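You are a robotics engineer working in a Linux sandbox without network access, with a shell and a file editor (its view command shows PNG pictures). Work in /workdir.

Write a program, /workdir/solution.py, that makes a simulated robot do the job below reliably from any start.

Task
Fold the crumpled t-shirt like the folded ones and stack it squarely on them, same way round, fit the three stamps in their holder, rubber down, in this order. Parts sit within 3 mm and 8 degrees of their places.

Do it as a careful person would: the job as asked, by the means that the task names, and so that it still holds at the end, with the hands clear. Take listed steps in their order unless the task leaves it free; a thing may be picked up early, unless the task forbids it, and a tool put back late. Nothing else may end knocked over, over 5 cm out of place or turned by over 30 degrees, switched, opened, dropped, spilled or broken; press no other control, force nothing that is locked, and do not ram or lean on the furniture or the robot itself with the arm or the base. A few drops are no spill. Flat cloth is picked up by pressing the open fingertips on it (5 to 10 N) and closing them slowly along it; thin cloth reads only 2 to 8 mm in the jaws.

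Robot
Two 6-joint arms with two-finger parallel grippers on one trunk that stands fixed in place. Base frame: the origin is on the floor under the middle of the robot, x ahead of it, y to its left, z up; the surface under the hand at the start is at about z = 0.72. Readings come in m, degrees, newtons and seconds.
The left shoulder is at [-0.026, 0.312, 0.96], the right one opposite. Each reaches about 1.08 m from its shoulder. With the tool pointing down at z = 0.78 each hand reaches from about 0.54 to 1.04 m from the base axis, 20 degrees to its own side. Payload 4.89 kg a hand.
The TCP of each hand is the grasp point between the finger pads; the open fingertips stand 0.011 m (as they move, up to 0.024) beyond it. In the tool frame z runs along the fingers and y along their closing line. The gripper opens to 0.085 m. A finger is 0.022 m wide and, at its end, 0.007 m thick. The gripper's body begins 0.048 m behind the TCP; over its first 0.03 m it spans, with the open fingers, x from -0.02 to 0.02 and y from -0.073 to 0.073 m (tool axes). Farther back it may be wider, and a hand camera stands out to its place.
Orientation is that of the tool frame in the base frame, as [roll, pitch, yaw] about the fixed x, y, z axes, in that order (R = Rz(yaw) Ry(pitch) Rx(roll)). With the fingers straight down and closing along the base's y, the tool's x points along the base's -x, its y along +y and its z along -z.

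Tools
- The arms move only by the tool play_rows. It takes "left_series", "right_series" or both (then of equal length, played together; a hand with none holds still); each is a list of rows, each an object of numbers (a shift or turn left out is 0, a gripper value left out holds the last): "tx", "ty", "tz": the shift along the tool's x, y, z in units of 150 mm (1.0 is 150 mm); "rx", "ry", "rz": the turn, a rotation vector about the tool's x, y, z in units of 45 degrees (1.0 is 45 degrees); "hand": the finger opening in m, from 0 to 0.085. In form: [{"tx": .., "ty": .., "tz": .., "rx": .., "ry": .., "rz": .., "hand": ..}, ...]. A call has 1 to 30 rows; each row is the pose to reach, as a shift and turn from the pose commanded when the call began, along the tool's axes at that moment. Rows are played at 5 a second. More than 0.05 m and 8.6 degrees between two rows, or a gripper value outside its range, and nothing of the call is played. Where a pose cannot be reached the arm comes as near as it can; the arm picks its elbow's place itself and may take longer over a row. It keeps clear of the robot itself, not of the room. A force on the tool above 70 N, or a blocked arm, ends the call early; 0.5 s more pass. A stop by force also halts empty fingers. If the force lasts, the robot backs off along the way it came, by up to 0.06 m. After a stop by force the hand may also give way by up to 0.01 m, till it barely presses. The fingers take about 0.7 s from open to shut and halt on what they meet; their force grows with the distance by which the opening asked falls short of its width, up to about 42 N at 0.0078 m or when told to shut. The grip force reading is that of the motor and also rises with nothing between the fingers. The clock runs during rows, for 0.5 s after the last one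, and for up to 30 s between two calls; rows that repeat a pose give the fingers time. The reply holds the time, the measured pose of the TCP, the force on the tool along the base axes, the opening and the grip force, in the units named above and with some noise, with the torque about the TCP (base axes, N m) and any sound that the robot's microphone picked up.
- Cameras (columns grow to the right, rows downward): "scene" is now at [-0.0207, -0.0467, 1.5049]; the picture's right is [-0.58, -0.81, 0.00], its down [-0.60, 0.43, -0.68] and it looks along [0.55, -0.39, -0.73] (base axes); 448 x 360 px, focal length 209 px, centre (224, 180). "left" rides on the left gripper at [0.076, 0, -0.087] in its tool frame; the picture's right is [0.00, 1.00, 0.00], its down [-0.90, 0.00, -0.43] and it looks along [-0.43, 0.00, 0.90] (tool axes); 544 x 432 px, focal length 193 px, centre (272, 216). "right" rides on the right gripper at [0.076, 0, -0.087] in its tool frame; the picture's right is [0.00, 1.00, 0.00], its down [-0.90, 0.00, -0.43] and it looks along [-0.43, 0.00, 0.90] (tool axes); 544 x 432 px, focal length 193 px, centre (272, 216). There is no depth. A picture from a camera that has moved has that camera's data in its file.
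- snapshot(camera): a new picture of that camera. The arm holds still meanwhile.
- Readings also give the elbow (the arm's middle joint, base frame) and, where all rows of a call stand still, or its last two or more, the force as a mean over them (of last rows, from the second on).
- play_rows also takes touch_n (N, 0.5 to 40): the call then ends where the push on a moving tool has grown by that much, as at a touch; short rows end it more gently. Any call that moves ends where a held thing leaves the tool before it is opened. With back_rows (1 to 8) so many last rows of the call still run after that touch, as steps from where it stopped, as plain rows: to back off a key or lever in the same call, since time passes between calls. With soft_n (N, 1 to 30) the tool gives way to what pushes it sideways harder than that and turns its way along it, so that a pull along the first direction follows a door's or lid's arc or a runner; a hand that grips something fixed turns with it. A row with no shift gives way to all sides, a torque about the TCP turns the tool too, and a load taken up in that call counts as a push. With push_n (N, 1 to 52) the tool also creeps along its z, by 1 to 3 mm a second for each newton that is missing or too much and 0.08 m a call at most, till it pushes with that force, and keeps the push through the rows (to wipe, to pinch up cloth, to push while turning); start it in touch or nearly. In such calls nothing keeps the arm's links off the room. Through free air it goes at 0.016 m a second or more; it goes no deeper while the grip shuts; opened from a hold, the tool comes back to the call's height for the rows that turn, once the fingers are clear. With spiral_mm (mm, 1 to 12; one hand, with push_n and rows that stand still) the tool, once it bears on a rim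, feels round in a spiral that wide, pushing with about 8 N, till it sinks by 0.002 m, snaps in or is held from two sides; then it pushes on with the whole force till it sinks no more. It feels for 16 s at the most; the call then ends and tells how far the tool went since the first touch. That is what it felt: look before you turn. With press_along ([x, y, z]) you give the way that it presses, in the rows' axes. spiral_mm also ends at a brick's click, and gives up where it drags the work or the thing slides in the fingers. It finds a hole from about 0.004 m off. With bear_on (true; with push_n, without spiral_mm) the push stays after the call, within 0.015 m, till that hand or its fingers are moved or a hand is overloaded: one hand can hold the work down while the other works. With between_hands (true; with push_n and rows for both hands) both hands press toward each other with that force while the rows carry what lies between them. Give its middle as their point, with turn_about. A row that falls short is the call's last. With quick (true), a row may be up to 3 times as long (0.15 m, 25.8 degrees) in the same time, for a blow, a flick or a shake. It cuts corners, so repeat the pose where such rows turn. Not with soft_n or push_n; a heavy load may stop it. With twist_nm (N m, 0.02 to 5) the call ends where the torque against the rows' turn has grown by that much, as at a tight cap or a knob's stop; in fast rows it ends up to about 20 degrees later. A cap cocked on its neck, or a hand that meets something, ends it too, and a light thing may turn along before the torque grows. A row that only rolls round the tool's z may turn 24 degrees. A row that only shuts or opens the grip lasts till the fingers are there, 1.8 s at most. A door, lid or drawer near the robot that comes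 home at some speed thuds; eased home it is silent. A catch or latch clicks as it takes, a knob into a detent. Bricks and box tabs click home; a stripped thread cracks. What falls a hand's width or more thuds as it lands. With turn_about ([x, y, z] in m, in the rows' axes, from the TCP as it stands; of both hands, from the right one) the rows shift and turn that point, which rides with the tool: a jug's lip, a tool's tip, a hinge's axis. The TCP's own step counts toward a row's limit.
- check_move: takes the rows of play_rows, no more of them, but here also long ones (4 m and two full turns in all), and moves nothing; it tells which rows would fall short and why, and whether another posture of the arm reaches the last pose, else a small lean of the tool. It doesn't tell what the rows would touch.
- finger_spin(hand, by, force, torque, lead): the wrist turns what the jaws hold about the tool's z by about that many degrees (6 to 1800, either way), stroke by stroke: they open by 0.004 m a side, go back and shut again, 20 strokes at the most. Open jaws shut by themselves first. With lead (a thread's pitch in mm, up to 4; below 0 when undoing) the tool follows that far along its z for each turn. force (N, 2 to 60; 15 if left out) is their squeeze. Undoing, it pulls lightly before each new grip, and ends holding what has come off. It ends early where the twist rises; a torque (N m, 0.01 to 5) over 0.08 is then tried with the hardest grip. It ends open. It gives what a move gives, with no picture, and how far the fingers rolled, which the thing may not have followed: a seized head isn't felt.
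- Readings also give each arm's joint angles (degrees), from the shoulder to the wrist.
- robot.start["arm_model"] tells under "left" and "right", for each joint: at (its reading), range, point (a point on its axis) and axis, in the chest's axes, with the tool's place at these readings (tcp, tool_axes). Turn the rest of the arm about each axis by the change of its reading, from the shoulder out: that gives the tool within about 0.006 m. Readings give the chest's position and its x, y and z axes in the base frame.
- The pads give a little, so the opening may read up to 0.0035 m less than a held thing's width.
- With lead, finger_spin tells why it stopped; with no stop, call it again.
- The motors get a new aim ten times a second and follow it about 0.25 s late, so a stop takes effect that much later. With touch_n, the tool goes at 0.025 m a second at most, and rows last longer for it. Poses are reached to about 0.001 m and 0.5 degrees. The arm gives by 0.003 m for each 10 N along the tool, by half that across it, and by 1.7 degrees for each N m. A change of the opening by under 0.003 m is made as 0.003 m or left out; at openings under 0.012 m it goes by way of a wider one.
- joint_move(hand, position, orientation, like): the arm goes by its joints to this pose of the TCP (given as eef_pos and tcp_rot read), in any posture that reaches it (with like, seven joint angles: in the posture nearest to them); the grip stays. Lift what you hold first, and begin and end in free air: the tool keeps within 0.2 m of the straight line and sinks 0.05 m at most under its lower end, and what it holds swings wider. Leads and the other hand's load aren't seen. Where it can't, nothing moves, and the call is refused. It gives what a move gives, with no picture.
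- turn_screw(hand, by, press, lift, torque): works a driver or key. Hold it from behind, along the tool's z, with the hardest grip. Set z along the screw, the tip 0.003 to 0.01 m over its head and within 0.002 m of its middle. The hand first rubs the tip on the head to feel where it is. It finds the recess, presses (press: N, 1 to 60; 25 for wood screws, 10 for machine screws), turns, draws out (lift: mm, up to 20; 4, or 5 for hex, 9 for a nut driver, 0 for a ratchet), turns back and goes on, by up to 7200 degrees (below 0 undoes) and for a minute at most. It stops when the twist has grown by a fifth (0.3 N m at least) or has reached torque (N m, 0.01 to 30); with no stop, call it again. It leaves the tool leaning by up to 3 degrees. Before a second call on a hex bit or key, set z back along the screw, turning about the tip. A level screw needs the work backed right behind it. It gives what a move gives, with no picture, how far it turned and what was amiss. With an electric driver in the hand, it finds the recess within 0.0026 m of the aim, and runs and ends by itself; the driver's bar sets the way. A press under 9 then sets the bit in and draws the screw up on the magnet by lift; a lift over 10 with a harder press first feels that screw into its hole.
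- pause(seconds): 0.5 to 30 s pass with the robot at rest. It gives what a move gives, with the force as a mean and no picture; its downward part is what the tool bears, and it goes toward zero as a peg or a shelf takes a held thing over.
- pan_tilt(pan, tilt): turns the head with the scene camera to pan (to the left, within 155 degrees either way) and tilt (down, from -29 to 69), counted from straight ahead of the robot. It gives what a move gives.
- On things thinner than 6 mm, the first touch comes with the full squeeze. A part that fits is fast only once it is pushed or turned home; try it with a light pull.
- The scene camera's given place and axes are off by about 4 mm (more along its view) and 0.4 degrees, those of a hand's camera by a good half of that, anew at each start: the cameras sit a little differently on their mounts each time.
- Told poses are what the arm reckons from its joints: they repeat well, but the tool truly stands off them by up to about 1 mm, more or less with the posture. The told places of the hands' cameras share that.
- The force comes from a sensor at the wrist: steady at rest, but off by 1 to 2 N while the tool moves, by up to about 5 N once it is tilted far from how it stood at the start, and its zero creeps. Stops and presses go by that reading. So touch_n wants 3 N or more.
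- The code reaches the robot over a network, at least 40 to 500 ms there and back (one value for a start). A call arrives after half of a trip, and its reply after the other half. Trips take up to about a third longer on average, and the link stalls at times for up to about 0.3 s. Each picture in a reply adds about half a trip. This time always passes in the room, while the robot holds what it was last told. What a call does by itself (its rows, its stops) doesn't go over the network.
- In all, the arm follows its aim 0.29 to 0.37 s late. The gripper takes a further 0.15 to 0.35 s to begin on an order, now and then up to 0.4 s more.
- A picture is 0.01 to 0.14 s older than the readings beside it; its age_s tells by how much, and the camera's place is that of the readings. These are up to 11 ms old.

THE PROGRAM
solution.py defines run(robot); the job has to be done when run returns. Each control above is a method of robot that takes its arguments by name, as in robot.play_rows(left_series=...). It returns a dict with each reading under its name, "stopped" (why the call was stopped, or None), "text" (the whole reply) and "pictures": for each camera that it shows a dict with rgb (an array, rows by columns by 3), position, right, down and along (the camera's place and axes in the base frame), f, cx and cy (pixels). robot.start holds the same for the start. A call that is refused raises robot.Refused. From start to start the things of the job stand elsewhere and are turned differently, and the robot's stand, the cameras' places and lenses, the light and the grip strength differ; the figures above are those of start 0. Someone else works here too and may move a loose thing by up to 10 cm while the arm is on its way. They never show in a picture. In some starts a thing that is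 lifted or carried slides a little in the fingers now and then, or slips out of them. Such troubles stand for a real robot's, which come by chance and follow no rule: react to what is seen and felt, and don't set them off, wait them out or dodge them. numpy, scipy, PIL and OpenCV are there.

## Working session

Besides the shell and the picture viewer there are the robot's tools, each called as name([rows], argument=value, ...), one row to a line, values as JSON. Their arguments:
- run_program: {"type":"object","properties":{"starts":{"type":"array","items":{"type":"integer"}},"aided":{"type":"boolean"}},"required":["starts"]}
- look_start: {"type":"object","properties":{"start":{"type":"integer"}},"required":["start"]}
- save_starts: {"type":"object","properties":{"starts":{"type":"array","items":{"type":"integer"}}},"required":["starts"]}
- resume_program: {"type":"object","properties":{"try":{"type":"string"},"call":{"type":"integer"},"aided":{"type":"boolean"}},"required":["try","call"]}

Start 0 reads:
t: 0.0
left_eef_pos: [0.4683, -0.0747, 1.0001]
left_tcp_rot: [-180.0, 0.0, -180.0]
left_contact_force: [0.0, 0.0, 0.0]
left_moment: [0.0, 0.0, 0.0]
left_finger_gap: 0.0851
left_grasp_force: 0.0
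left_joint angles: [38.4, 21.0, 0.0, 86.0, 107.0, 90.0, 38.4]
left_elbow: [0.175, 0.3199, 1.3571]
right_eef_pos: [0.3646, -0.5504, 1.0378]
right_tcp_rot: [-179.9, 0.0, 180.0]
right_contact_force: [0.0, 0.0, 0.0]
right_moment: [0.0, 0.0, 0.0]
right_finger_gap: 0.0851
right_grasp_force: 0.1
right_joint angles: [-47.0, -25.6, 0.0, 125.0, 99.4, 90.1, -47.0]
right_elbow: [-0.06, -0.281, 1.3429]
chest position: [0.0002, 0.0001, 0.9599]
chest axes: [[1.0, 0.0, 0.0], [0.0, 1.0, 0.0], [0.0, 0.0, 1.0]]
head pan, tilt: [-35.6, 47.3]
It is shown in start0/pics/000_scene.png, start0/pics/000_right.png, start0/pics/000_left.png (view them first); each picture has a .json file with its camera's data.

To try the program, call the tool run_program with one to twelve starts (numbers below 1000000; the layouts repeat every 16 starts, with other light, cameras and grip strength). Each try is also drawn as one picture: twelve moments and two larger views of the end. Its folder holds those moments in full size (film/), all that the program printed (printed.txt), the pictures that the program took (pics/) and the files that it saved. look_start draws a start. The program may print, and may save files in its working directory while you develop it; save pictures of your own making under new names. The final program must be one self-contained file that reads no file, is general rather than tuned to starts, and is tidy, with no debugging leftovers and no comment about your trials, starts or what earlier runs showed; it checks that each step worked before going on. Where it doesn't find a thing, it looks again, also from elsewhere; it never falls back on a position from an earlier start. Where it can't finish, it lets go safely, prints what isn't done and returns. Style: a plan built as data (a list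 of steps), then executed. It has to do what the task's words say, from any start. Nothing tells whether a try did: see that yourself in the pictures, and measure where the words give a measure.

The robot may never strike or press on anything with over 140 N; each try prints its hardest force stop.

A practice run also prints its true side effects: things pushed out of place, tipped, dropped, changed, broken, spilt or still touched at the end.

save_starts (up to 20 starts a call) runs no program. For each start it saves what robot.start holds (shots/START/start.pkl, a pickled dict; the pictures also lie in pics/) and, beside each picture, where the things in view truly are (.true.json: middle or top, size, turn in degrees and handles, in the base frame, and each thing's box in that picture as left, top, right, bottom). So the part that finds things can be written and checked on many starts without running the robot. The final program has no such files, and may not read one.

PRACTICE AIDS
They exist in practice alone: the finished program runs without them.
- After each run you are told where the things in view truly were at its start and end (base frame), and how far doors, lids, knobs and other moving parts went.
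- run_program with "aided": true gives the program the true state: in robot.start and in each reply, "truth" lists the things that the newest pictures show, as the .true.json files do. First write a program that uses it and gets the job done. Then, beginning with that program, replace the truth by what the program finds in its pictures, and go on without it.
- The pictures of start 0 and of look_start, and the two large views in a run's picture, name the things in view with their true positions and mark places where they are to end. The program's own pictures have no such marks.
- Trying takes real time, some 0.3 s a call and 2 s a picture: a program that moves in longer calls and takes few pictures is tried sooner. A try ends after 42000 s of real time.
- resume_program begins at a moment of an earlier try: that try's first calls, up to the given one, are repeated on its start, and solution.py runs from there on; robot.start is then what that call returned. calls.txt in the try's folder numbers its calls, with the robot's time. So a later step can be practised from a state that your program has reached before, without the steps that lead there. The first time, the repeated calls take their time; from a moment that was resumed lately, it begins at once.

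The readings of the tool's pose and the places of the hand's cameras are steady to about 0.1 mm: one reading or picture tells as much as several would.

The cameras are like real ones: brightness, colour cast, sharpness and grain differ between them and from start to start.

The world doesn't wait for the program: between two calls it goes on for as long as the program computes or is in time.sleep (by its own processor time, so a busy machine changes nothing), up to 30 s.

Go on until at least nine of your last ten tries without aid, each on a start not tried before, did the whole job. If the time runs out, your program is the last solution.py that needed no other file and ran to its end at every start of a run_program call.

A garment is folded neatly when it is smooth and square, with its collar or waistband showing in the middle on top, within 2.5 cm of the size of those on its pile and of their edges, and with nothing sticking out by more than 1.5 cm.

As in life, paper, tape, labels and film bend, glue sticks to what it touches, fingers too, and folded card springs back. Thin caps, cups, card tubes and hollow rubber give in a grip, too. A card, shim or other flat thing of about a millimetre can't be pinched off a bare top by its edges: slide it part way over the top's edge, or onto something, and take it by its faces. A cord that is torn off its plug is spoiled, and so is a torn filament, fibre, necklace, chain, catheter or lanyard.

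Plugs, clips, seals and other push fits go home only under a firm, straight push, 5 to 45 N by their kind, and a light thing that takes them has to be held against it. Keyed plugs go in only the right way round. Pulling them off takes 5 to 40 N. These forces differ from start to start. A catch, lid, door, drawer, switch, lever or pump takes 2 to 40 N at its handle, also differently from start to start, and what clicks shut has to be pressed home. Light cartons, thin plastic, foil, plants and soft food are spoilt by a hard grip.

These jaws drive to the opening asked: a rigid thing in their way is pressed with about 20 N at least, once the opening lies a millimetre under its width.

```bash
cd /workdir; ls -laR . | head -50; cat start0/pics/*.json; nproc; free -g; python3 -V
```

```text
.:
total 16
drwxr-xr-x  4 agent agent 4096 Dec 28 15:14 .
drwxr-xr-x 22 root  root  4096 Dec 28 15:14 ..
drwxr-xr-x  2 agent agent 4096 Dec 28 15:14 pics
drwxr-xr-x  3 agent agent 4096 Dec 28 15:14 start0

./pics:
total 8
drwxr-xr-x 2 agent agent 4096 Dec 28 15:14 .
drwxr-xr-x 4 agent agent 4096 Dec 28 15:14 ..

./start0:
total 12
drwxr-xr-x 3 agent agent 4096 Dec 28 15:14 .
drwxr-xr-x 4 agent agent 4096 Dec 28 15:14 ..
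drwxr-xr-x 2 agent agent 4096 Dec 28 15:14 pics

./start0/pics:
total 844
drwxr-xr-x 2 agent agent   4096 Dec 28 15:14 .
drwxr-xr-x 3 agent agent   4096 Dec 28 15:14 ..
-rw-r--r-- 1 agent agent    195 Jan  1  1970 000_left.json
-rw-r--r-- 1 agent agent 258240 Jan  1  1970 000_left.png
-rw-r--r-- 1 agent agent    194 Jan  1  1970 000_right.json
-rw-r--r-- 1 agent agent 339385 Jan  1  1970 000_right.png
-rw-r--r-- 1 agent agent    199 Jan  1  1970 000_scene.json
-rw-r--r-- 1 agent agent 241152 Jan  1  1970 000_scene.png
{"position": [0.392, -0.0744, 1.0873], "right": [-0.0014, 1.0, 0.0009], "down": [0.9022, 0.0009, 0.4314], "along": [0.4314, 0.0014, -0.9022], "f": 192.7, "cx": 272.0, "cy": 216.0, "age_s": 0.029}{"position": [0.2892, -0.5514, 1.1257], "right": [-0.0009, 1.0, -0.0014], "down": [0.9028, 0.0014, 0.43], "along": [0.43, -0.0008, -0.9028], "f": 192.7, "cx": 272.0, "cy": 216.0, "age_s": 0.032}{"position": [-0.0207, -0.0467, 1.5049], "right": [-0.5823, -0.813, 0.0], "down": [-0.5975, 0.4279, -0.6781], "along": [0.5513, -0.3948, -0.735], "f": 209.3, "cx": 224.0, "cy": 180.0, "age_s": 0.026}2
               total        used        free      shared  buff/cache   available
Mem:               3           0           3           0           0           3
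Swap:              0           0           0
Python 3.13.15
```

View /workdir/start0/pics/000_scene.png

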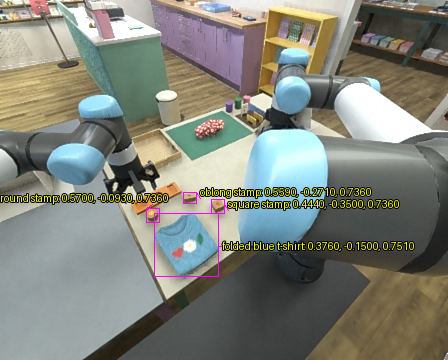

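View /workdir/start0/pics/000_right.png

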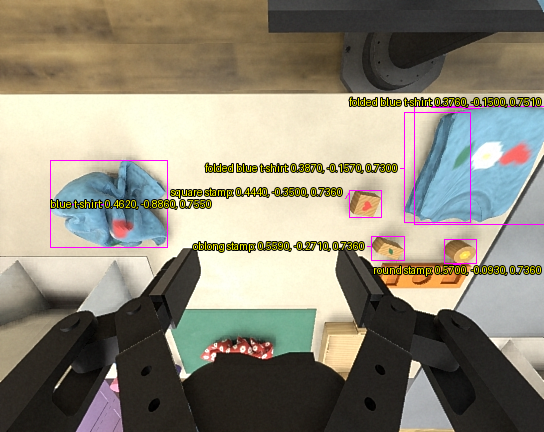

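View /workdir/start0/pics/000_left.png

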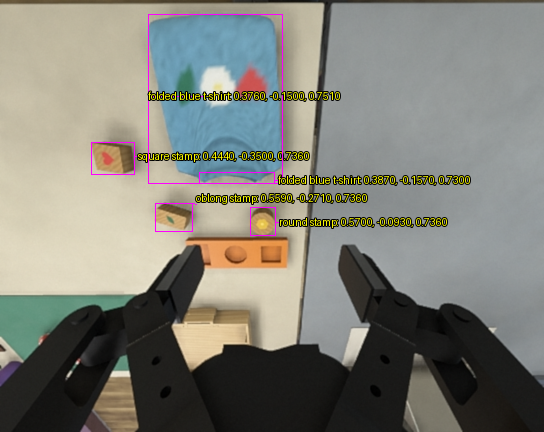

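save_starts(starts=[0,1,2,3,4,5,6,7,8,9,10,11,12,13,14,15])

```text
shots/0: start.pkl, pics/000_scene.true.json, pics/000_right.true.json, pics/000_left.true.json
shots/1: start.pkl, pics/000_scene.true.json, pics/000_right.true.json, pics/000_left.true.json
shots/2: start.pkl, pics/000_scene.true.json, pics/000_right.true.json, pics/000_left.true.json
shots/3: start.pkl, pics/000_scene.true.json, pics/000_right.true.json, pics/000_left.true.json
shots/4: start.pkl, pics/000_scene.true.json, pics/000_right.true.json, pics/000_left.true.json
shots/5: start.pkl, pics/000_scene.true.json, pics/000_right.true.json, pics/000_left.true.json
shots/6: start.pkl, pics/000_scene.true.json, pics/000_right.true.json, pics/000_left.true.json
shots/7: start.pkl, pics/000_scene.true.json, pics/000_right.true.json, pics/000_left.true.json
shots/8: start.pkl, pics/000_scene.true.json, pics/000_right.true.json, pics/000_left.true.json
shots/9: start.pkl, pics/000_scene.true.json, pics/000_right.true.json, pics/000_left.true.json
shots/10: start.pkl, pics/000_scene.true.json, pics/000_right.true.json, pics/000_left.true.json
shots/11: start.pkl, pics/000_scene.true.json, pics/000_right.true.json, pics/000_left.true.json
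shots/12: start.pkl, pics/000_scene.true.json, pics/000_right.true.json, pics/000_left.true.json
shots/13: start.pkl, pics/000_scene.true.json, pics/000_right.true.json, pics/000_left.true.json
shots/14: start.pkl, pics/000_scene.true.json, pics/000_right.true.json, pics/000_left.true.json
shots/15: start.pkl, pics/000_scene.true.json, pics/000_right.true.json, pics/000_left.true.json
```

look_start(start=1)

```text
t: 0.0
left_eef_pos: [0.4687, 0.6304, 1.0671]
left_tcp_rot: [-180.0, 0.0, 180.0]
left_contact_force: [0.0, 0.0, 0.0]
left_moment: [0.0, 0.0, 0.0]
left_finger_gap: 0.0851
left_grasp_force: 0.1
left_joint angles: [-44.2, -6.1, 0.0, 106.9, 100.8, 90.0, -44.2]
left_elbow: [0.032, 0.3831, 1.3831]
right_eef_pos: [0.5605, 0.0066, 1.0293]
right_tcp_rot: [180.0, 0.1, 180.0]
right_contact_force: [0.0, 0.0, 0.0]
right_moment: [0.0, 0.0, 0.0]
right_finger_gap: 0.0851
right_grasp_force: 0.0
right_joint angles: [28.7, 22.2, 0.0, 80.0, 102.2, 90.0, 28.7]
right_elbow: [0.1969, -0.337, 1.354]
chest position: [-0.0002, 0.0002, 0.9601]
chest axes: [[1.0, 0.0, 0.0], [0.0, 1.0, 0.0], [0.0, 0.0, 1.0]]
head pan, tilt: [21.1, 57.5]
pictures: runs/002_start1/pics/000_scene.png, runs/002_start1/pics/000_right.png, runs/002_start1/pics/000_left.png
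```

```bash
cd /workdir; ls -R shots/0 runs; for c in scene right left; do cat shots/0/pics/000_$c.true.json; echo; done; python3 -c "
import pickle
d=pickle.load(open('shots/0/start.pkl','rb'))
for k,v in d.items():
    if k=='pictures':
        for c,p in v.items(): print(c,{a:(b if a!='rgb' else b.shape) for a,b in p.items()})
    else: print(repr(k),v)
"; pip list 2>/dev/null; which gcc g++ cc clang tcc rustc go
```

```text
runs:
002_start1

runs/002_start1:
pics

runs/002_start1/pics:
000_left.json
000_left.png
000_right.json
000_right.png
000_scene.json
000_scene.png

shots/0:
pics
start.pkl

shots/0/pics:
000_left.json
000_left.png
000_left.true.json
000_right.json
000_right.png
000_right.true.json
000_scene.json
000_scene.png
000_scene.true.json
{"time_s": 0.0, "things": [{"name": "blue t-shirt", "centre": [0.462, -0.886, 0.755], "corners": [[0.404, -0.787, 0.722], [0.381, -0.925, 0.722], [0.534, -0.977, 0.731], [0.554, -0.819, 0.721]], "top_z": 0.838, "own_corners": [[0.417, -0.899, 0.723], [0.459, -0.899, 0.721], [0.518, -0.95, 0.721], [0.425, -0.788, 0.721]], "lies_open": 0.2, "neck": [0.512, -0.863, 0.726]}, {"name": "square stamp", "centre": [0.444, -0.35, 0.736], "size": [0.044, 0.044, 0.032], "yaw": 171.0, "tilt": 0, "foot_top_z": [0.72, 0.752], "box": [211, 199, 224, 213]}, {"name": "round stamp", "centre": [0.57, -0.093, 0.736], "size": [0.048, 0.048, 0.032], "yaw": -84.0, "tilt": 0, "foot_top_z": [0.72, 0.752], "box": [146, 208, 159, 222]}, {"name": "oblong stamp", "centre": [0.559, -0.271, 0.736], "size": [0.03, 0.056, 0.032], "yaw": -21.0, "tilt": 0, "foot_top_z": [0.72, 0.752], "box": [183, 192, 196, 203]}, {"name": "folded blue t-shirt", "centre": [0.376, -0.15, 0.751], "size": [0.189, 0.229, 0.021], "yaw": -89.0, "tilt": 0, "foot_top_z": [0.741,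 0.762], "box": [154, 213, 218, 276]}, {"name": "folded blue t-shirt", "centre": [0.387, -0.157, 0.73], "size": [0.189, 0.229, 0.021], "yaw": -91.0, "tilt": 0, "foot_top_z": [0.718, 0.742]}]}
{"time_s": 0.0, "things": [{"name": "blue t-shirt", "centre": [0.462, -0.886, 0.755], "corners": [[0.404, -0.787, 0.722], [0.381, -0.925, 0.722], [0.534, -0.977, 0.731], [0.554, -0.819, 0.721]], "top_z": 0.838, "own_corners": [[0.417, -0.899, 0.723], [0.459, -0.899, 0.721], [0.518, -0.95, 0.721], [0.425, -0.788, 0.721]], "lies_open": 0.2, "neck": [0.512, -0.863, 0.726], "box": [50, 160, 167, 247]}, {"name": "square stamp", "centre": [0.444, -0.35, 0.736], "size": [0.044, 0.044, 0.032], "yaw": 171.0, "tilt": 0, "foot_top_z": [0.72, 0.752], "box": [349, 190, 381, 217]}, {"name": "round stamp", "centre": [0.57, -0.093, 0.736], "size": [0.048, 0.048, 0.032], "yaw": -84.0, "tilt": 0, "foot_top_z": [0.72, 0.752], "box": [444, 239, 476, 263]}, {"name": "oblong stamp", "centre": [0.559, -0.271, 0.736], "size": [0.03, 0.056, 0.032], "yaw": -21.0, "tilt": 0, "foot_top_z": [0.72, 0.752], "box": [371, 236, 404, 260]}, {"name": "folded blue t-shirt", "centre": [0.376, -0.15, 0.751], "size": [0.189, 0.229, 0.021], "yaw": -89.0, "tilt": 0, "foot_top_z": [0.741, 0.762], "box": [414, 106, 544, 224]}, {"name": "folded blue t-shirt", "centre": [0.387, -0.157, 0.73], "size": [0.189, 0.229, 0.021], "yaw": -91.0, "tilt": 0, "foot_top_z": [0.718, 0.742], "box": [404, 112, 470, 222]}]}
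{"time_s": 0.0, "things": [{"name": "blue t-shirt", "centre": [0.462, -0.886, 0.755], "corners": [[0.404, -0.787, 0.722], [0.381, -0.925, 0.722], [0.534, -0.977, 0.731], [0.554, -0.819, 0.721]], "top_z": 0.838, "own_corners": [[0.417, -0.899, 0.723], [0.459, -0.899, 0.721], [0.518, -0.95, 0.721], [0.425, -0.788, 0.721]], "lies_open": 0.2, "neck": [0.512, -0.863, 0.726]}, {"name": "square stamp", "centre": [0.444, -0.35, 0.736], "size": [0.044, 0.044, 0.032], "yaw": 171.0, "tilt": 0, "foot_top_z": [0.72, 0.752], "box": [91, 142, 134, 174]}, {"name": "round stamp", "centre": [0.57, -0.093, 0.736], "size": [0.048, 0.048, 0.032], "yaw": -84.0, "tilt": 0, "foot_top_z": [0.72, 0.752], "box": [250, 207, 275, 235]}, {"name": "oblong stamp", "centre": [0.559, -0.271, 0.736], "size": [0.03, 0.056, 0.032], "yaw": -21.0, "tilt": 0, "foot_top_z": [0.72, 0.752], "box": [155, 203, 192, 231]}, {"name": "folded blue t-shirt", "centre": [0.376, -0.15, 0.751], "size": [0.189, 0.229, 0.021], "yaw": -89.0, "tilt": 0, "foot_top_z": [0.741, 0.762], "box": [148, 14, 282, 183]}, {"name": "folded blue t-shirt", "centre": [0.387, -0.157, 0.73], "size": [0.189, 0.229, 0.021], "yaw": -91.0, "tilt": 0, "foot_top_z": [0.718, 0.742], "box": [199, 172, 274, 183]}]}
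'stopped' None
'text' t: 0.0
left_eef_pos: [0.4683, -0.0747, 1.0001]
left_tcp_rot: [-180.0, 0.0, -180.0]
left_contact_force: [0.0, 0.0, 0.0]
left_moment: [0.0, 0.0, 0.0]
left_finger_gap: 0.0851
left_grasp_force: 0.0
left_joint angles: [38.4, 21.0, 0.0, 86.0, 107.0, 90.0, 38.4]
left_elbow: [0.175, 0.3199, 1.3571]
right_eef_pos: [0.3646, -0.5504, 1.0378]
right_tcp_rot: [-179.9, 0.0, 180.0]
right_contact_force: [0.0, 0.0, 0.0]
right_moment: [0.0, 0.0, 0.0]
right_finger_gap: 0.0851
right_grasp_force: 0.1
right_joint angles: [-47.0, -25.6, 0.0, 125.0, 99.4, 90.1, -47.0]
right_elbow: [-0.06, -0.281, 1.3429]
chest position: [0.0002, 0.0001, 0.9599]
chest axes: [[1.0, 0.0, 0.0], [0.0, 1.0, 0.0], [0.0, 0.0, 1.0]]
head pan, tilt: [-35.6, 47.3]
't' 0.0
'left_eef_pos' [0.4683, -0.0747, 1.0001]
'left_tcp_rot' [-180.0, 0.0, -180.0]
'left_contact_force' [0.0, 0.0, 0.0]
'left_moment' [0.0, 0.0, 0.0]
'left_finger_gap' 0.0851
'left_grasp_force' 0.0
'left_joint angles' [38.4, 21.0, 0.0, 86.0, 107.0, 90.0, 38.4]
'left_elbow' [0.175, 0.3199, 1.3571]
'right_eef_pos' [0.3646, -0.5504, 1.0378]
'right_tcp_rot' [-179.9, 0.0, 180.0]
'right_contact_force' [0.0, 0.0, 0.0]
'right_moment' [0.0, 0.0, 0.0]
'right_finger_gap' 0.0851
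'right_grasp_force' 0.1
'right_joint angles' [-47.0, -25.6, 0.0, 125.0, 99.4, 90.1, -47.0]
'right_elbow' [-0.06, -0.281, 1.3429]
'chest position' [0.0002, 0.0001, 0.9599]
'chest axes' [[1.0, 0.0, 0.0], [0.0, 1.0, 0.0], [0.0, 0.0, 1.0]]
'head pan, tilt' [-35.6, 47.3]
scene {'position': array([-0.0207, -0.0467,  1.5049]), 'right': array([-0.5823, -0.813 ,  0.    ]), 'down': array([-0.5975,  0.4279, -0.6781]), 'along': array([ 0.5513, -0.3948, -0.735 ]), 'f': 209.3, 'cx': 224.0, 'cy': 180.0, 'age_s': 0.026, 'rgb': (360, 448, 3)}
right {'position': array([ 0.2892, -0.5514,  1.1257]), 'right': array([-9.0e-04,  1.0e+00, -1.4e-03]), 'down': array([0.9028, 0.0014, 0.43  ]), 'along': array([ 4.300e-01, -8.000e-04, -9.028e-01]), 'f': 192.7, 'cx': 272.0, 'cy': 216.0, 'age_s': 0.032, 'rgb': (432, 544, 3)}
left {'position': array([ 0.392 , -0.0744,  1.0873]), 'right': array([-1.4e-03,  1.0e+00,  9.0e-04]), 'down': array([9.022e-01, 9.000e-04, 4.314e-01]), 'along': array([ 0.4314,  0.0014, -0.9022]), 'f': 192.7, 'cx': 272.0, 'cy': 216.0, 'age_s': 0.029, 'rgb': (432, 544, 3)}
'arm_model' {'left': {'at': [38.42, 21.03, 0.0, 85.98, 107.03, 90.01, 38.43], 'range': [[-170.0, 170.0], [-95.0, 112.0], [0.0, 0.0], [2.0, 164.0], [-66.0, 273.0], [-170.0, 170.0], [-175.0, 175.0]], 'point': [[0.06, 0.42, 0.0], [-0.0258, 0.3119, 0.0], [-0.0258, 0.3119, 0.0], [0.1752, 0.3197, 0.3967], [0.4688, 0.0868, 0.282], [0.3899, -0.0127, 0.282], [0.4683, -0.0749, 0.182]], 'axis': [[0.0, 0.0, -1.0], [0.6214, 0.7835, 0.0], [0.0, 0.0, 0.0], [0.6214, 0.7835, 0.0], [-0.6214, -0.7835, 0.0], [0.7835, -0.6214, 0.0003], [-0.0003, 0.0, 1.0]], 'slides': [False, False, False, False, False, False, False], 'tcp': [0.4683, -0.0749, 0.04], 'tool_axes': [[-1.0, -0.0002, -0.0003], [-0.0002, 1.0, 0.0], [0.0003, 0.0, -1.0]]}, 'right':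 {'at': [-46.97, -25.64, 0.0, 124.97, 99.4, 90.12, -46.96], 'range': [[-170.0, 170.0], [-95.0, 112.0], [0.0, 0.0], [2.0, 164.0], [-66.0, 273.0], [-170.0, 170.0], [-175.0, 175.0]], 'point': [[0.06, -0.42, 0.0], [0.1609, -0.3258, 0.0], [0.1609, -0.3258, 0.0], [-0.0604, -0.2808, 0.3832], [0.2036, -0.5636, 0.3196], [0.2964, -0.4769, 0.3196], [0.3646, -0.5502, 0.2198]], 'axis': [[0.0, 0.0, 1.0], [0.7309, 0.6824, 0.0], [0.0, 0.0, 0.0], [0.7309, 0.6824, 0.0], [-0.7309, -0.6824, 0.0], [-0.6824, 0.7309, -0.0013], [-0.0006, -0.0023, -1.0]], 'slides': [False, False, False, False, False, False, False], 'tcp': [0.3645, -0.5505, 0.0777], 'tool_axes': [[-1.0, 0.0001, 0.0006], [0.0001, 1.0, -0.0023], [-0.0006, -0.0023, -1.0]]}}which: no gcc in (/usr/local/sbin:/usr/local/bin:/usr/sbin:/usr/bin:/sbin:/bin)
which: no g++ in (/usr/local/sbin:/usr/local/bin:/usr/sbin:/usr/bin:/sbin:/bin)
which: no cc in (/usr/local/sbin:/usr/local/bin:/usr/sbin:/usr/bin:/sbin:/bin)
which: no clang in (/usr/local/sbin:/usr/local/bin:/usr/sbin:/usr/bin:/sbin:/bin)
which: no tcc in (/usr/local/sbin:/usr/local/bin:/usr/sbin:/usr/bin:/sbin:/bin)
which: no rustc in (/usr/local/sbin:/usr/local/bin:/usr/sbin:/usr/bin:/sbin:/bin)
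which: no go in (/usr/local/sbin:/usr/local/bin:/usr/sbin:/usr/bin:/sbin:/bin)
```

```bash
cd /workdir; mkdir -p tmp; cat > tmp/mont.py <<'E'
import pickle,json,numpy as np,cv2
for g in range(4):
    rows=[]
    for s in range(g*4,g*4+4):
        d=pickle.load(open(f'shots/{s}/start.pkl','rb'))
        ims=[]
        for c in ('scene','right','left'):
            im=d['pictures'][c]['rgb']
            im=cv2.resize(im,(544,432))
            ims.append(im)
        r=np.hstack(ims).copy()
        cv2.putText(r,str(s),(5,25),0,1,(255,0,0),2)
        rows.append(r)
        print(s,d['left_eef_pos'],d['right_eef_pos'],d['head pan, tilt'],d['chest position'],[ (c,p['f'],p['rgb'].shape) for c,p in d['pictures'].items()])
        seen=set()
        for c in ('scene','right','left'):
          for t in json.load(open(f'shots/{s}/pics/000_{c}.true.json'))['things']:
            t.pop('box',None)
            k=json.dumps(t)
            if k in seen: continue
            seen.add(k)
            if 'corners' in t: print('   ',t['name'],t['centre'],t['top_z'],t['lies_open'])
            else: print('   ',t['name'],t['centre'],t['size'],t['yaw'],t['tilt'])
    cv2.imwrite(f'tmp/m{g}.png',np.vstack(rows)[:,:,::-1])
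E
python3 tmp/mont.py; python3 -c "
import pkgutil; print([m.name for m in pkgutil.iter_modules() if 'site-packages' in str(m.module_finder)])
import cv2,numpy,scipy; print(cv2.__version__,numpy.__version__,scipy.__version__)"
```

```text
0 [0.4683, -0.0747, 1.0001] [0.3646, -0.5504, 1.0378] [-35.6, 47.3] [0.0002, 0.0001, 0.9599] [('scene', 209.3, (360, 448, 3)), ('right', 192.7, (432, 544, 3)), ('left', 192.7, (432, 544, 3))]
    blue t-shirt [0.462, -0.886, 0.755] 0.838 0.2
    square stamp [0.444, -0.35, 0.736] [0.044, 0.044, 0.032] 171.0 0
    round stamp [0.57, -0.093, 0.736] [0.048, 0.048, 0.032] -84.0 0
    oblong stamp [0.559, -0.271, 0.736] [0.03, 0.056, 0.032] -21.0 0
    folded blue t-shirt [0.376, -0.15, 0.751] [0.189, 0.229, 0.021] -89.0 0
    folded blue t-shirt [0.387, -0.157, 0.73] [0.189, 0.229, 0.021] -91.0 0
1 [0.4687, 0.6304, 1.0671] [0.5605, 0.0066, 1.0293] [21.1, 57.5] [-0.0002, 0.0002, 0.9601] [('scene', 180.2, (360, 448, 3)), ('right', 192.7, (432, 544, 3)), ('left', 192.7, (432, 544, 3))]
    blue t-shirt [0.362, -0.058, 0.755] 0.838 0.21
    square stamp [0.479, 0.431, 0.736] [0.044, 0.044, 0.032] 176.0 0
    round stamp [0.515, 0.659, 0.736] [0.048, 0.048, 0.032] -97.0 0
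    oblong stamp [0.515, 0.524, 0.736] [0.03, 0.056, 0.032] 156.0 0
    folded blue t-shirt [0.333, 0.603, 0.751] [0.189, 0.229, 0.021] -89.0 0
    folded blue t-shirt [0.344, 0.596, 0.73] [0.189, 0.229, 0.021] -91.0 0
    gift crate leaflet [0.641, -0.33, 0.853] [0.42, 0.193, 0.265] 90.0 0
    short divider [0.83, -0.175, 0.751] [0.088, 0.004, 0.05] 180.0 0
2 [0.1554, 0.796, 1.091] [0.5604, 0.0213, 1.0335] [22.8, 55.8] [0.0, 0.0, 0.9598] [('scene', 231.0, (360, 448, 3)), ('right', 192.7, (432, 544, 3)), ('left', 192.7, (432, 544, 3))]
    blue t-shirt [0.385, -0.039, 0.755] 0.838 0.21
    square stamp [0.56, 0.57, 0.736] [0.044, 0.044, 0.032] -78.0 0
    round stamp [0.568, 0.74, 0.736] [0.048, 0.048, 0.032] -101.0 0
    oblong stamp [0.68, 0.457, 0.736] [0.03, 0.056, 0.032] 18.0 0
    gift crate leaflet [0.691, -0.28, 0.853] [0.42, 0.193, 0.265] 90.0 0
    folded blue t-shirt [0.382, 0.668, 0.751] [0.189, 0.229, 0.021] -86.0 0
3 [0.5599, -0.0259, 1.0217] [0.384, -0.5464, 1.0793] [-39.4, 48.3] [0.0, 0.0001, 0.96] [('scene', 220.6, (360, 448, 3)), ('right', 192.7, (432, 544, 3)), ('left', 192.7, (432, 544, 3))]
    blue t-shirt [0.429, -0.774, 0.755] 0.838 0.21
    square stamp [0.573, -0.381, 0.736] [0.044, 0.044, 0.032] 99.0 0
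    round stamp [0.568, -0.068, 0.736] [0.048, 0.048, 0.032] -85.0 0
    oblong stamp [0.571, -0.22, 0.736] [0.03, 0.056, 0.032] 106.0 0
    folded blue t-shirt [0.383, -0.147, 0.751] [0.189, 0.229, 0.021] -89.0 0
    folded blue t-shirt [0.394, -0.154, 0.73] [0.189, 0.229, 0.021] -91.0 0
4 [0.5562, -0.0729, 1.0209] [0.3531, -0.4921, 1.0659] [-39.0, 50.8] [-0.0001, 0.0002, 0.96] [('scene', 184.6, (360, 448, 3)), ('right', 192.7, (432, 544, 3)), ('left', 192.7, (432, 544, 3))]
    blue t-shirt [0.363, -0.822, 0.755] 0.838 0.21
    square stamp [0.486, -0.327, 0.736] [0.044, 0.044, 0.032] 167.0 0
    round stamp [0.578, -0.001, 0.736] [0.048, 0.048, 0.032] 61.0 0
    oblong stamp [0.574, -0.116, 0.736] [0.03, 0.056, 0.032] 7.0 0
    folded blue t-shirt [0.385, -0.129, 0.751] [0.189, 0.229, 0.021] -84.0 0
    folded blue t-shirt [0.399, -0.132, 0.73] [0.189, 0.229, 0.021] -87.0 0
5 [0.4675, -0.0788, 1.0014] [0.4288, -0.5167, 1.0158] [-34.6, 47.9] [0.0001, 0.0, 0.9599] [('scene', 223.1, (360, 448, 3)), ('right', 192.7, (432, 544, 3)), ('left', 192.7, (432, 544, 3))]
    blue t-shirt [0.376, -0.895, 0.755] 0.838 0.2
    square stamp [0.674, -0.326, 0.736] [0.044, 0.044, 0.032] 61.0 0
    round stamp [0.574, -0.062, 0.736] [0.048, 0.048, 0.032] -96.0 0
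    oblong stamp [0.574, -0.209, 0.736] [0.03, 0.056, 0.032] 69.0 0
    folded blue t-shirt [0.383, -0.147, 0.751] [0.189, 0.229, 0.021] -89.0 0
    folded blue t-shirt [0.394, -0.154, 0.73] [0.189, 0.229, 0.021] -91.0 0
6 [0.5546, 0.4343, 1.0888] [0.5473, -0.1213, 1.0823] [6.0, 48.7] [-0.0, -0.0001, 0.9601] [('scene', 175.2, (360, 448, 3)), ('right', 192.7, (432, 544, 3)), ('left', 192.7, (432, 544, 3))]
    blue t-shirt [0.852, -0.318, 0.755] 0.838 0.21
    square stamp [0.684, 0.273, 0.736] [0.044, 0.044, 0.032] -48.0 0
    round stamp [0.445, 0.363, 0.736] [0.048, 0.048, 0.032] -51.0 0
    oblong stamp [0.535, 0.168, 0.736] [0.03, 0.056, 0.032] -61.0 0
7 [0.5595, -0.0159, 1.0493] [0.4326, -0.5801, 1.0705] [-31.6, 49.4] [0.0, 0.0001, 0.96] [('scene', 182.0, (360, 448, 3)), ('right', 192.7, (432, 544, 3)), ('left', 192.7, (432, 544, 3))]
    blue t-shirt [0.39, -0.868, 0.755] 0.838 0.21
    square stamp [0.622, -0.387, 0.736] [0.044, 0.044, 0.032] -40.0 0
    round stamp [0.566, -0.056, 0.736] [0.048, 0.048, 0.032] -93.0 0
    oblong stamp [0.574, -0.142, 0.736] [0.03, 0.056, 0.032] 13.0 0
    folded blue t-shirt [0.383, -0.147, 0.751] [0.189, 0.229, 0.021] -89.0 0
    folded blue t-shirt [0.394, -0.154, 0.73] [0.189, 0.229, 0.021] -91.0 0
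8 [0.4252, 0.4875, 1.0307] [0.3826, 0.0668, 1.0942] [12.0, 56.2] [-0.0001, 0.0001, 0.96] [('scene', 221.8, (360, 448, 3)), ('right', 192.7, (432, 544, 3)), ('left', 192.7, (432, 544, 3))]
    blue t-shirt [0.392, -0.117, 0.755] 0.838 0.21
    square stamp [0.592, 0.339, 0.736] [0.044, 0.044, 0.032] -30.0 0
    round stamp [0.564, 0.628, 0.736] [0.048, 0.048, 0.032] -96.0 0
    oblong stamp [0.552, 0.505, 0.736] [0.03, 0.056, 0.032] -2.0 0
    folded blue t-shirt [0.378, 0.56, 0.751] [0.189, 0.229, 0.021] -87.0 0
    folded blue t-shirt [0.39, 0.553, 0.73] [0.189, 0.229, 0.021] -90.0 0
9 [0.2908, 0.7669, 1.0129] [0.4659, 0.0904, 1.0151] [22.7, 56.8] [-0.0002, -0.0001, 0.9602] [('scene', 176.0, (360, 448, 3)), ('right', 192.7, (432, 544, 3)), ('left', 192.7, (432, 544, 3))]
    blue t-shirt [0.364, -0.062, 0.755] 0.838 0.21
    square stamp [0.424, 0.517, 0.736] [0.044, 0.044, 0.032] -64.0 0
    round stamp [0.523, 0.738, 0.736] [0.048, 0.048, 0.032] -113.0 0
    oblong stamp [0.55, 0.418, 0.736] [0.03, 0.056, 0.032] 35.0 0
    folded blue t-shirt [0.333, 0.703, 0.751] [0.189, 0.229, 0.021] -89.0 0
    gift crate leaflet [0.641, -0.23, 0.853] [0.42, 0.193, 0.265] 90.0 0
10 [0.3494, 0.8986, 1.079] [0.5602, 0.0319, 0.9947] [24.4, 59.1] [0.0, 0.0, 0.9599] [('scene', 181.3, (360, 448, 3)), ('right', 192.7, (432, 544, 3)), ('left', 192.7, (432, 544, 3))]
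    blue t-shirt [0.344, -0.027, 0.755] 0.838 0.21
    square stamp [0.608, 0.462, 0.736] [0.044, 0.044, 0.032] 132.0 0
    round stamp [0.467, 0.739, 0.736] [0.048, 0.048, 0.032] -77.0 0
    oblong stamp [0.465, 0.614, 0.736] [0.03, 0.056, 0.032] -21.0 0
    short divider [0.78, -0.125, 0.751] [0.088, 0.004, 0.05] 180.0 0
    gift crate leaflet [0.591, -0.28, 0.853] [0.42, 0.193, 0.265] 90.0 0
    short divider [0.78, -0.185, 0.751] [0.088, 0.004, 0.05] 180.0 0
    folded blue t-shirt [0.283, 0.653, 0.751] [0.189, 0.229, 0.021] -89.0 0
    red towel [0.874, 0.144, 0.745] 0.783 0.23
    folded blue t-shirt [0.294, 0.646, 0.73] [0.189, 0.229, 0.021] -91.0 0
    greeting board [0.89, -0.155, 0.768] [0.056, 0.004, 0.085] 90.0 0
11 [0.3125, 0.7855, 1.0045] [0.4677, 0.0776, 1.031] [14.2, 56.0] [0.0002, -0.0001, 0.9601] [('scene', 191.5, (360, 448, 3)), ('right', 192.7, (432, 544, 3)), ('left', 192.7, (432, 544, 3))]
    blue t-shirt [0.424, -0.176, 0.755] 0.838 0.21
    square stamp [0.606, 0.388, 0.736] [0.044, 0.044, 0.032] -104.0 0
    round stamp [0.565, 0.624, 0.736] [0.048, 0.048, 0.032] -83.0 0
    oblong stamp [0.572, 0.698, 0.736] [0.03, 0.056, 0.032] 159.0 0
    folded blue t-shirt [0.38, 0.557, 0.751] [0.189, 0.229, 0.021] -90.0 0
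    folded blue t-shirt [0.391, 0.549, 0.73] [0.189, 0.229, 0.021] -92.0 0
12 [0.3162, 0.7888, 1.0577] [0.5594, 0.0286, 1.0719] [25.3, 46.0] [-0.0, -0.0, 0.96] [('scene', 185.9, (360, 448, 3)), ('right', 192.7, (432, 544, 3)), ('left', 192.7, (432, 544, 3))]
    blue t-shirt [0.462, -0.009, 0.755] 0.838 0.2
    square stamp [0.504, 0.436, 0.736] [0.044, 0.044, 0.032] 160.0 0
    round stamp [0.575, 0.737, 0.736] [0.048, 0.048, 0.032] -90.0 0
    oblong stamp [0.585, 0.549, 0.736] [0.03, 0.056, 0.032] 137.0 0
    folded blue t-shirt [0.383, 0.653, 0.751] [0.189, 0.229, 0.021] -89.0 0
    folded blue t-shirt [0.394, 0.646, 0.73] [0.189, 0.229, 0.021] -91.0 0
    gift crate leaflet [0.691, -0.28, 0.853] [0.42, 0.193, 0.265] 90.0 0
13 [0.3167, 0.7898, 1.0807] [0.5603, 0.0213, 1.0166] [21.9, 57.7] [0.0001, 0.0, 0.96] [('scene', 203.7, (360, 448, 3)), ('right', 192.7, (432, 544, 3)), ('left', 192.7, (432, 544, 3))]
    blue t-shirt [0.355, -0.019, 0.755] 0.838 0.21
    square stamp [0.584, 0.48, 0.736] [0.044, 0.044, 0.032] -152.0 0
    round stamp [0.522, 0.744, 0.736] [0.048, 0.048, 0.032] -80.0 0
    oblong stamp [0.47, 0.445, 0.736] [0.03, 0.056, 0.032] -130.0 0
    folded blue t-shirt [0.333, 0.703, 0.751] [0.189, 0.229, 0.021] -89.0 0
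    gift crate leaflet [0.641, -0.23, 0.853] [0.42, 0.193, 0.265] 90.0 0
    short divider [0.83, -0.075, 0.751] [0.088, 0.004, 0.05] 180.0 0
    short divider [0.83, -0.135, 0.751] [0.088, 0.004, 0.05] 180.0 0
14 [0.4766, 0.6404, 1.0088] [0.5592, 0.0315, 1.0423] [21.5, 56.6] [-0.0, -0.0001, 0.9599] [('scene', 184.9, (360, 448, 3)), ('right', 192.7, (432, 544, 3)), ('left', 192.7, (432, 544, 3))]
    blue t-shirt [0.41, -0.075, 0.755] 0.838 0.21
    square stamp [0.532, 0.336, 0.736] [0.044, 0.044, 0.032] -26.0 0
    round stamp [0.512, 0.667, 0.736] [0.048, 0.048, 0.032] -88.0 0
    oblong stamp [0.52, 0.607, 0.736] [0.03, 0.056, 0.032] 100.0 0
    folded blue t-shirt [0.33, 0.577, 0.751] [0.189, 0.229, 0.021] -86.0 0
    folded blue t-shirt [0.344, 0.572, 0.73] [0.189, 0.229, 0.021] -89.0 0
    gift crate leaflet [0.641, -0.33, 0.853] [0.42, 0.193, 0.265] 90.0 0
15 [0.4773, 0.5118, 1.0346] [0.5605, 0.0145, 1.0228] [19.5, 58.9] [0.0001, 0.0001, 0.9599] [('scene', 173.3, (360, 448, 3)), ('right', 192.7, (432, 544, 3)), ('left', 192.7, (432, 544, 3))]
    blue t-shirt [0.326, -0.047, 0.755] 0.838 0.21
    square stamp [0.588, 0.328, 0.736] [0.044, 0.044, 0.032] 171.0 0
    round stamp [0.523, 0.706, 0.736] [0.048, 0.048, 0.032] -83.0 0
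    oblong stamp [0.523, 0.525, 0.736] [0.03, 0.056, 0.032] 13.0 0
    folded blue t-shirt [0.333, 0.603, 0.751] [0.189, 0.229, 0.021] -89.0 0
    folded blue t-shirt [0.344, 0.596, 0.73] [0.189, 0.229, 0.021] -91.0 0
    gift crate leaflet [0.641, -0.33, 0.853] [0.42, 0.193, 0.265] 90.0 0
    short divider [0.83, -0.175, 0.751] [0.088, 0.004, 0.05] 180.0 0
['OpenGL', 'PIL', 'absl', 'etils', 'fsspec', 'glfw', 'importlib_resources', 'mujoco', 'numpy', 'scipy', 'typing_extensions', 'zipp']
4.12.0 2.3.5 1.16.1
```

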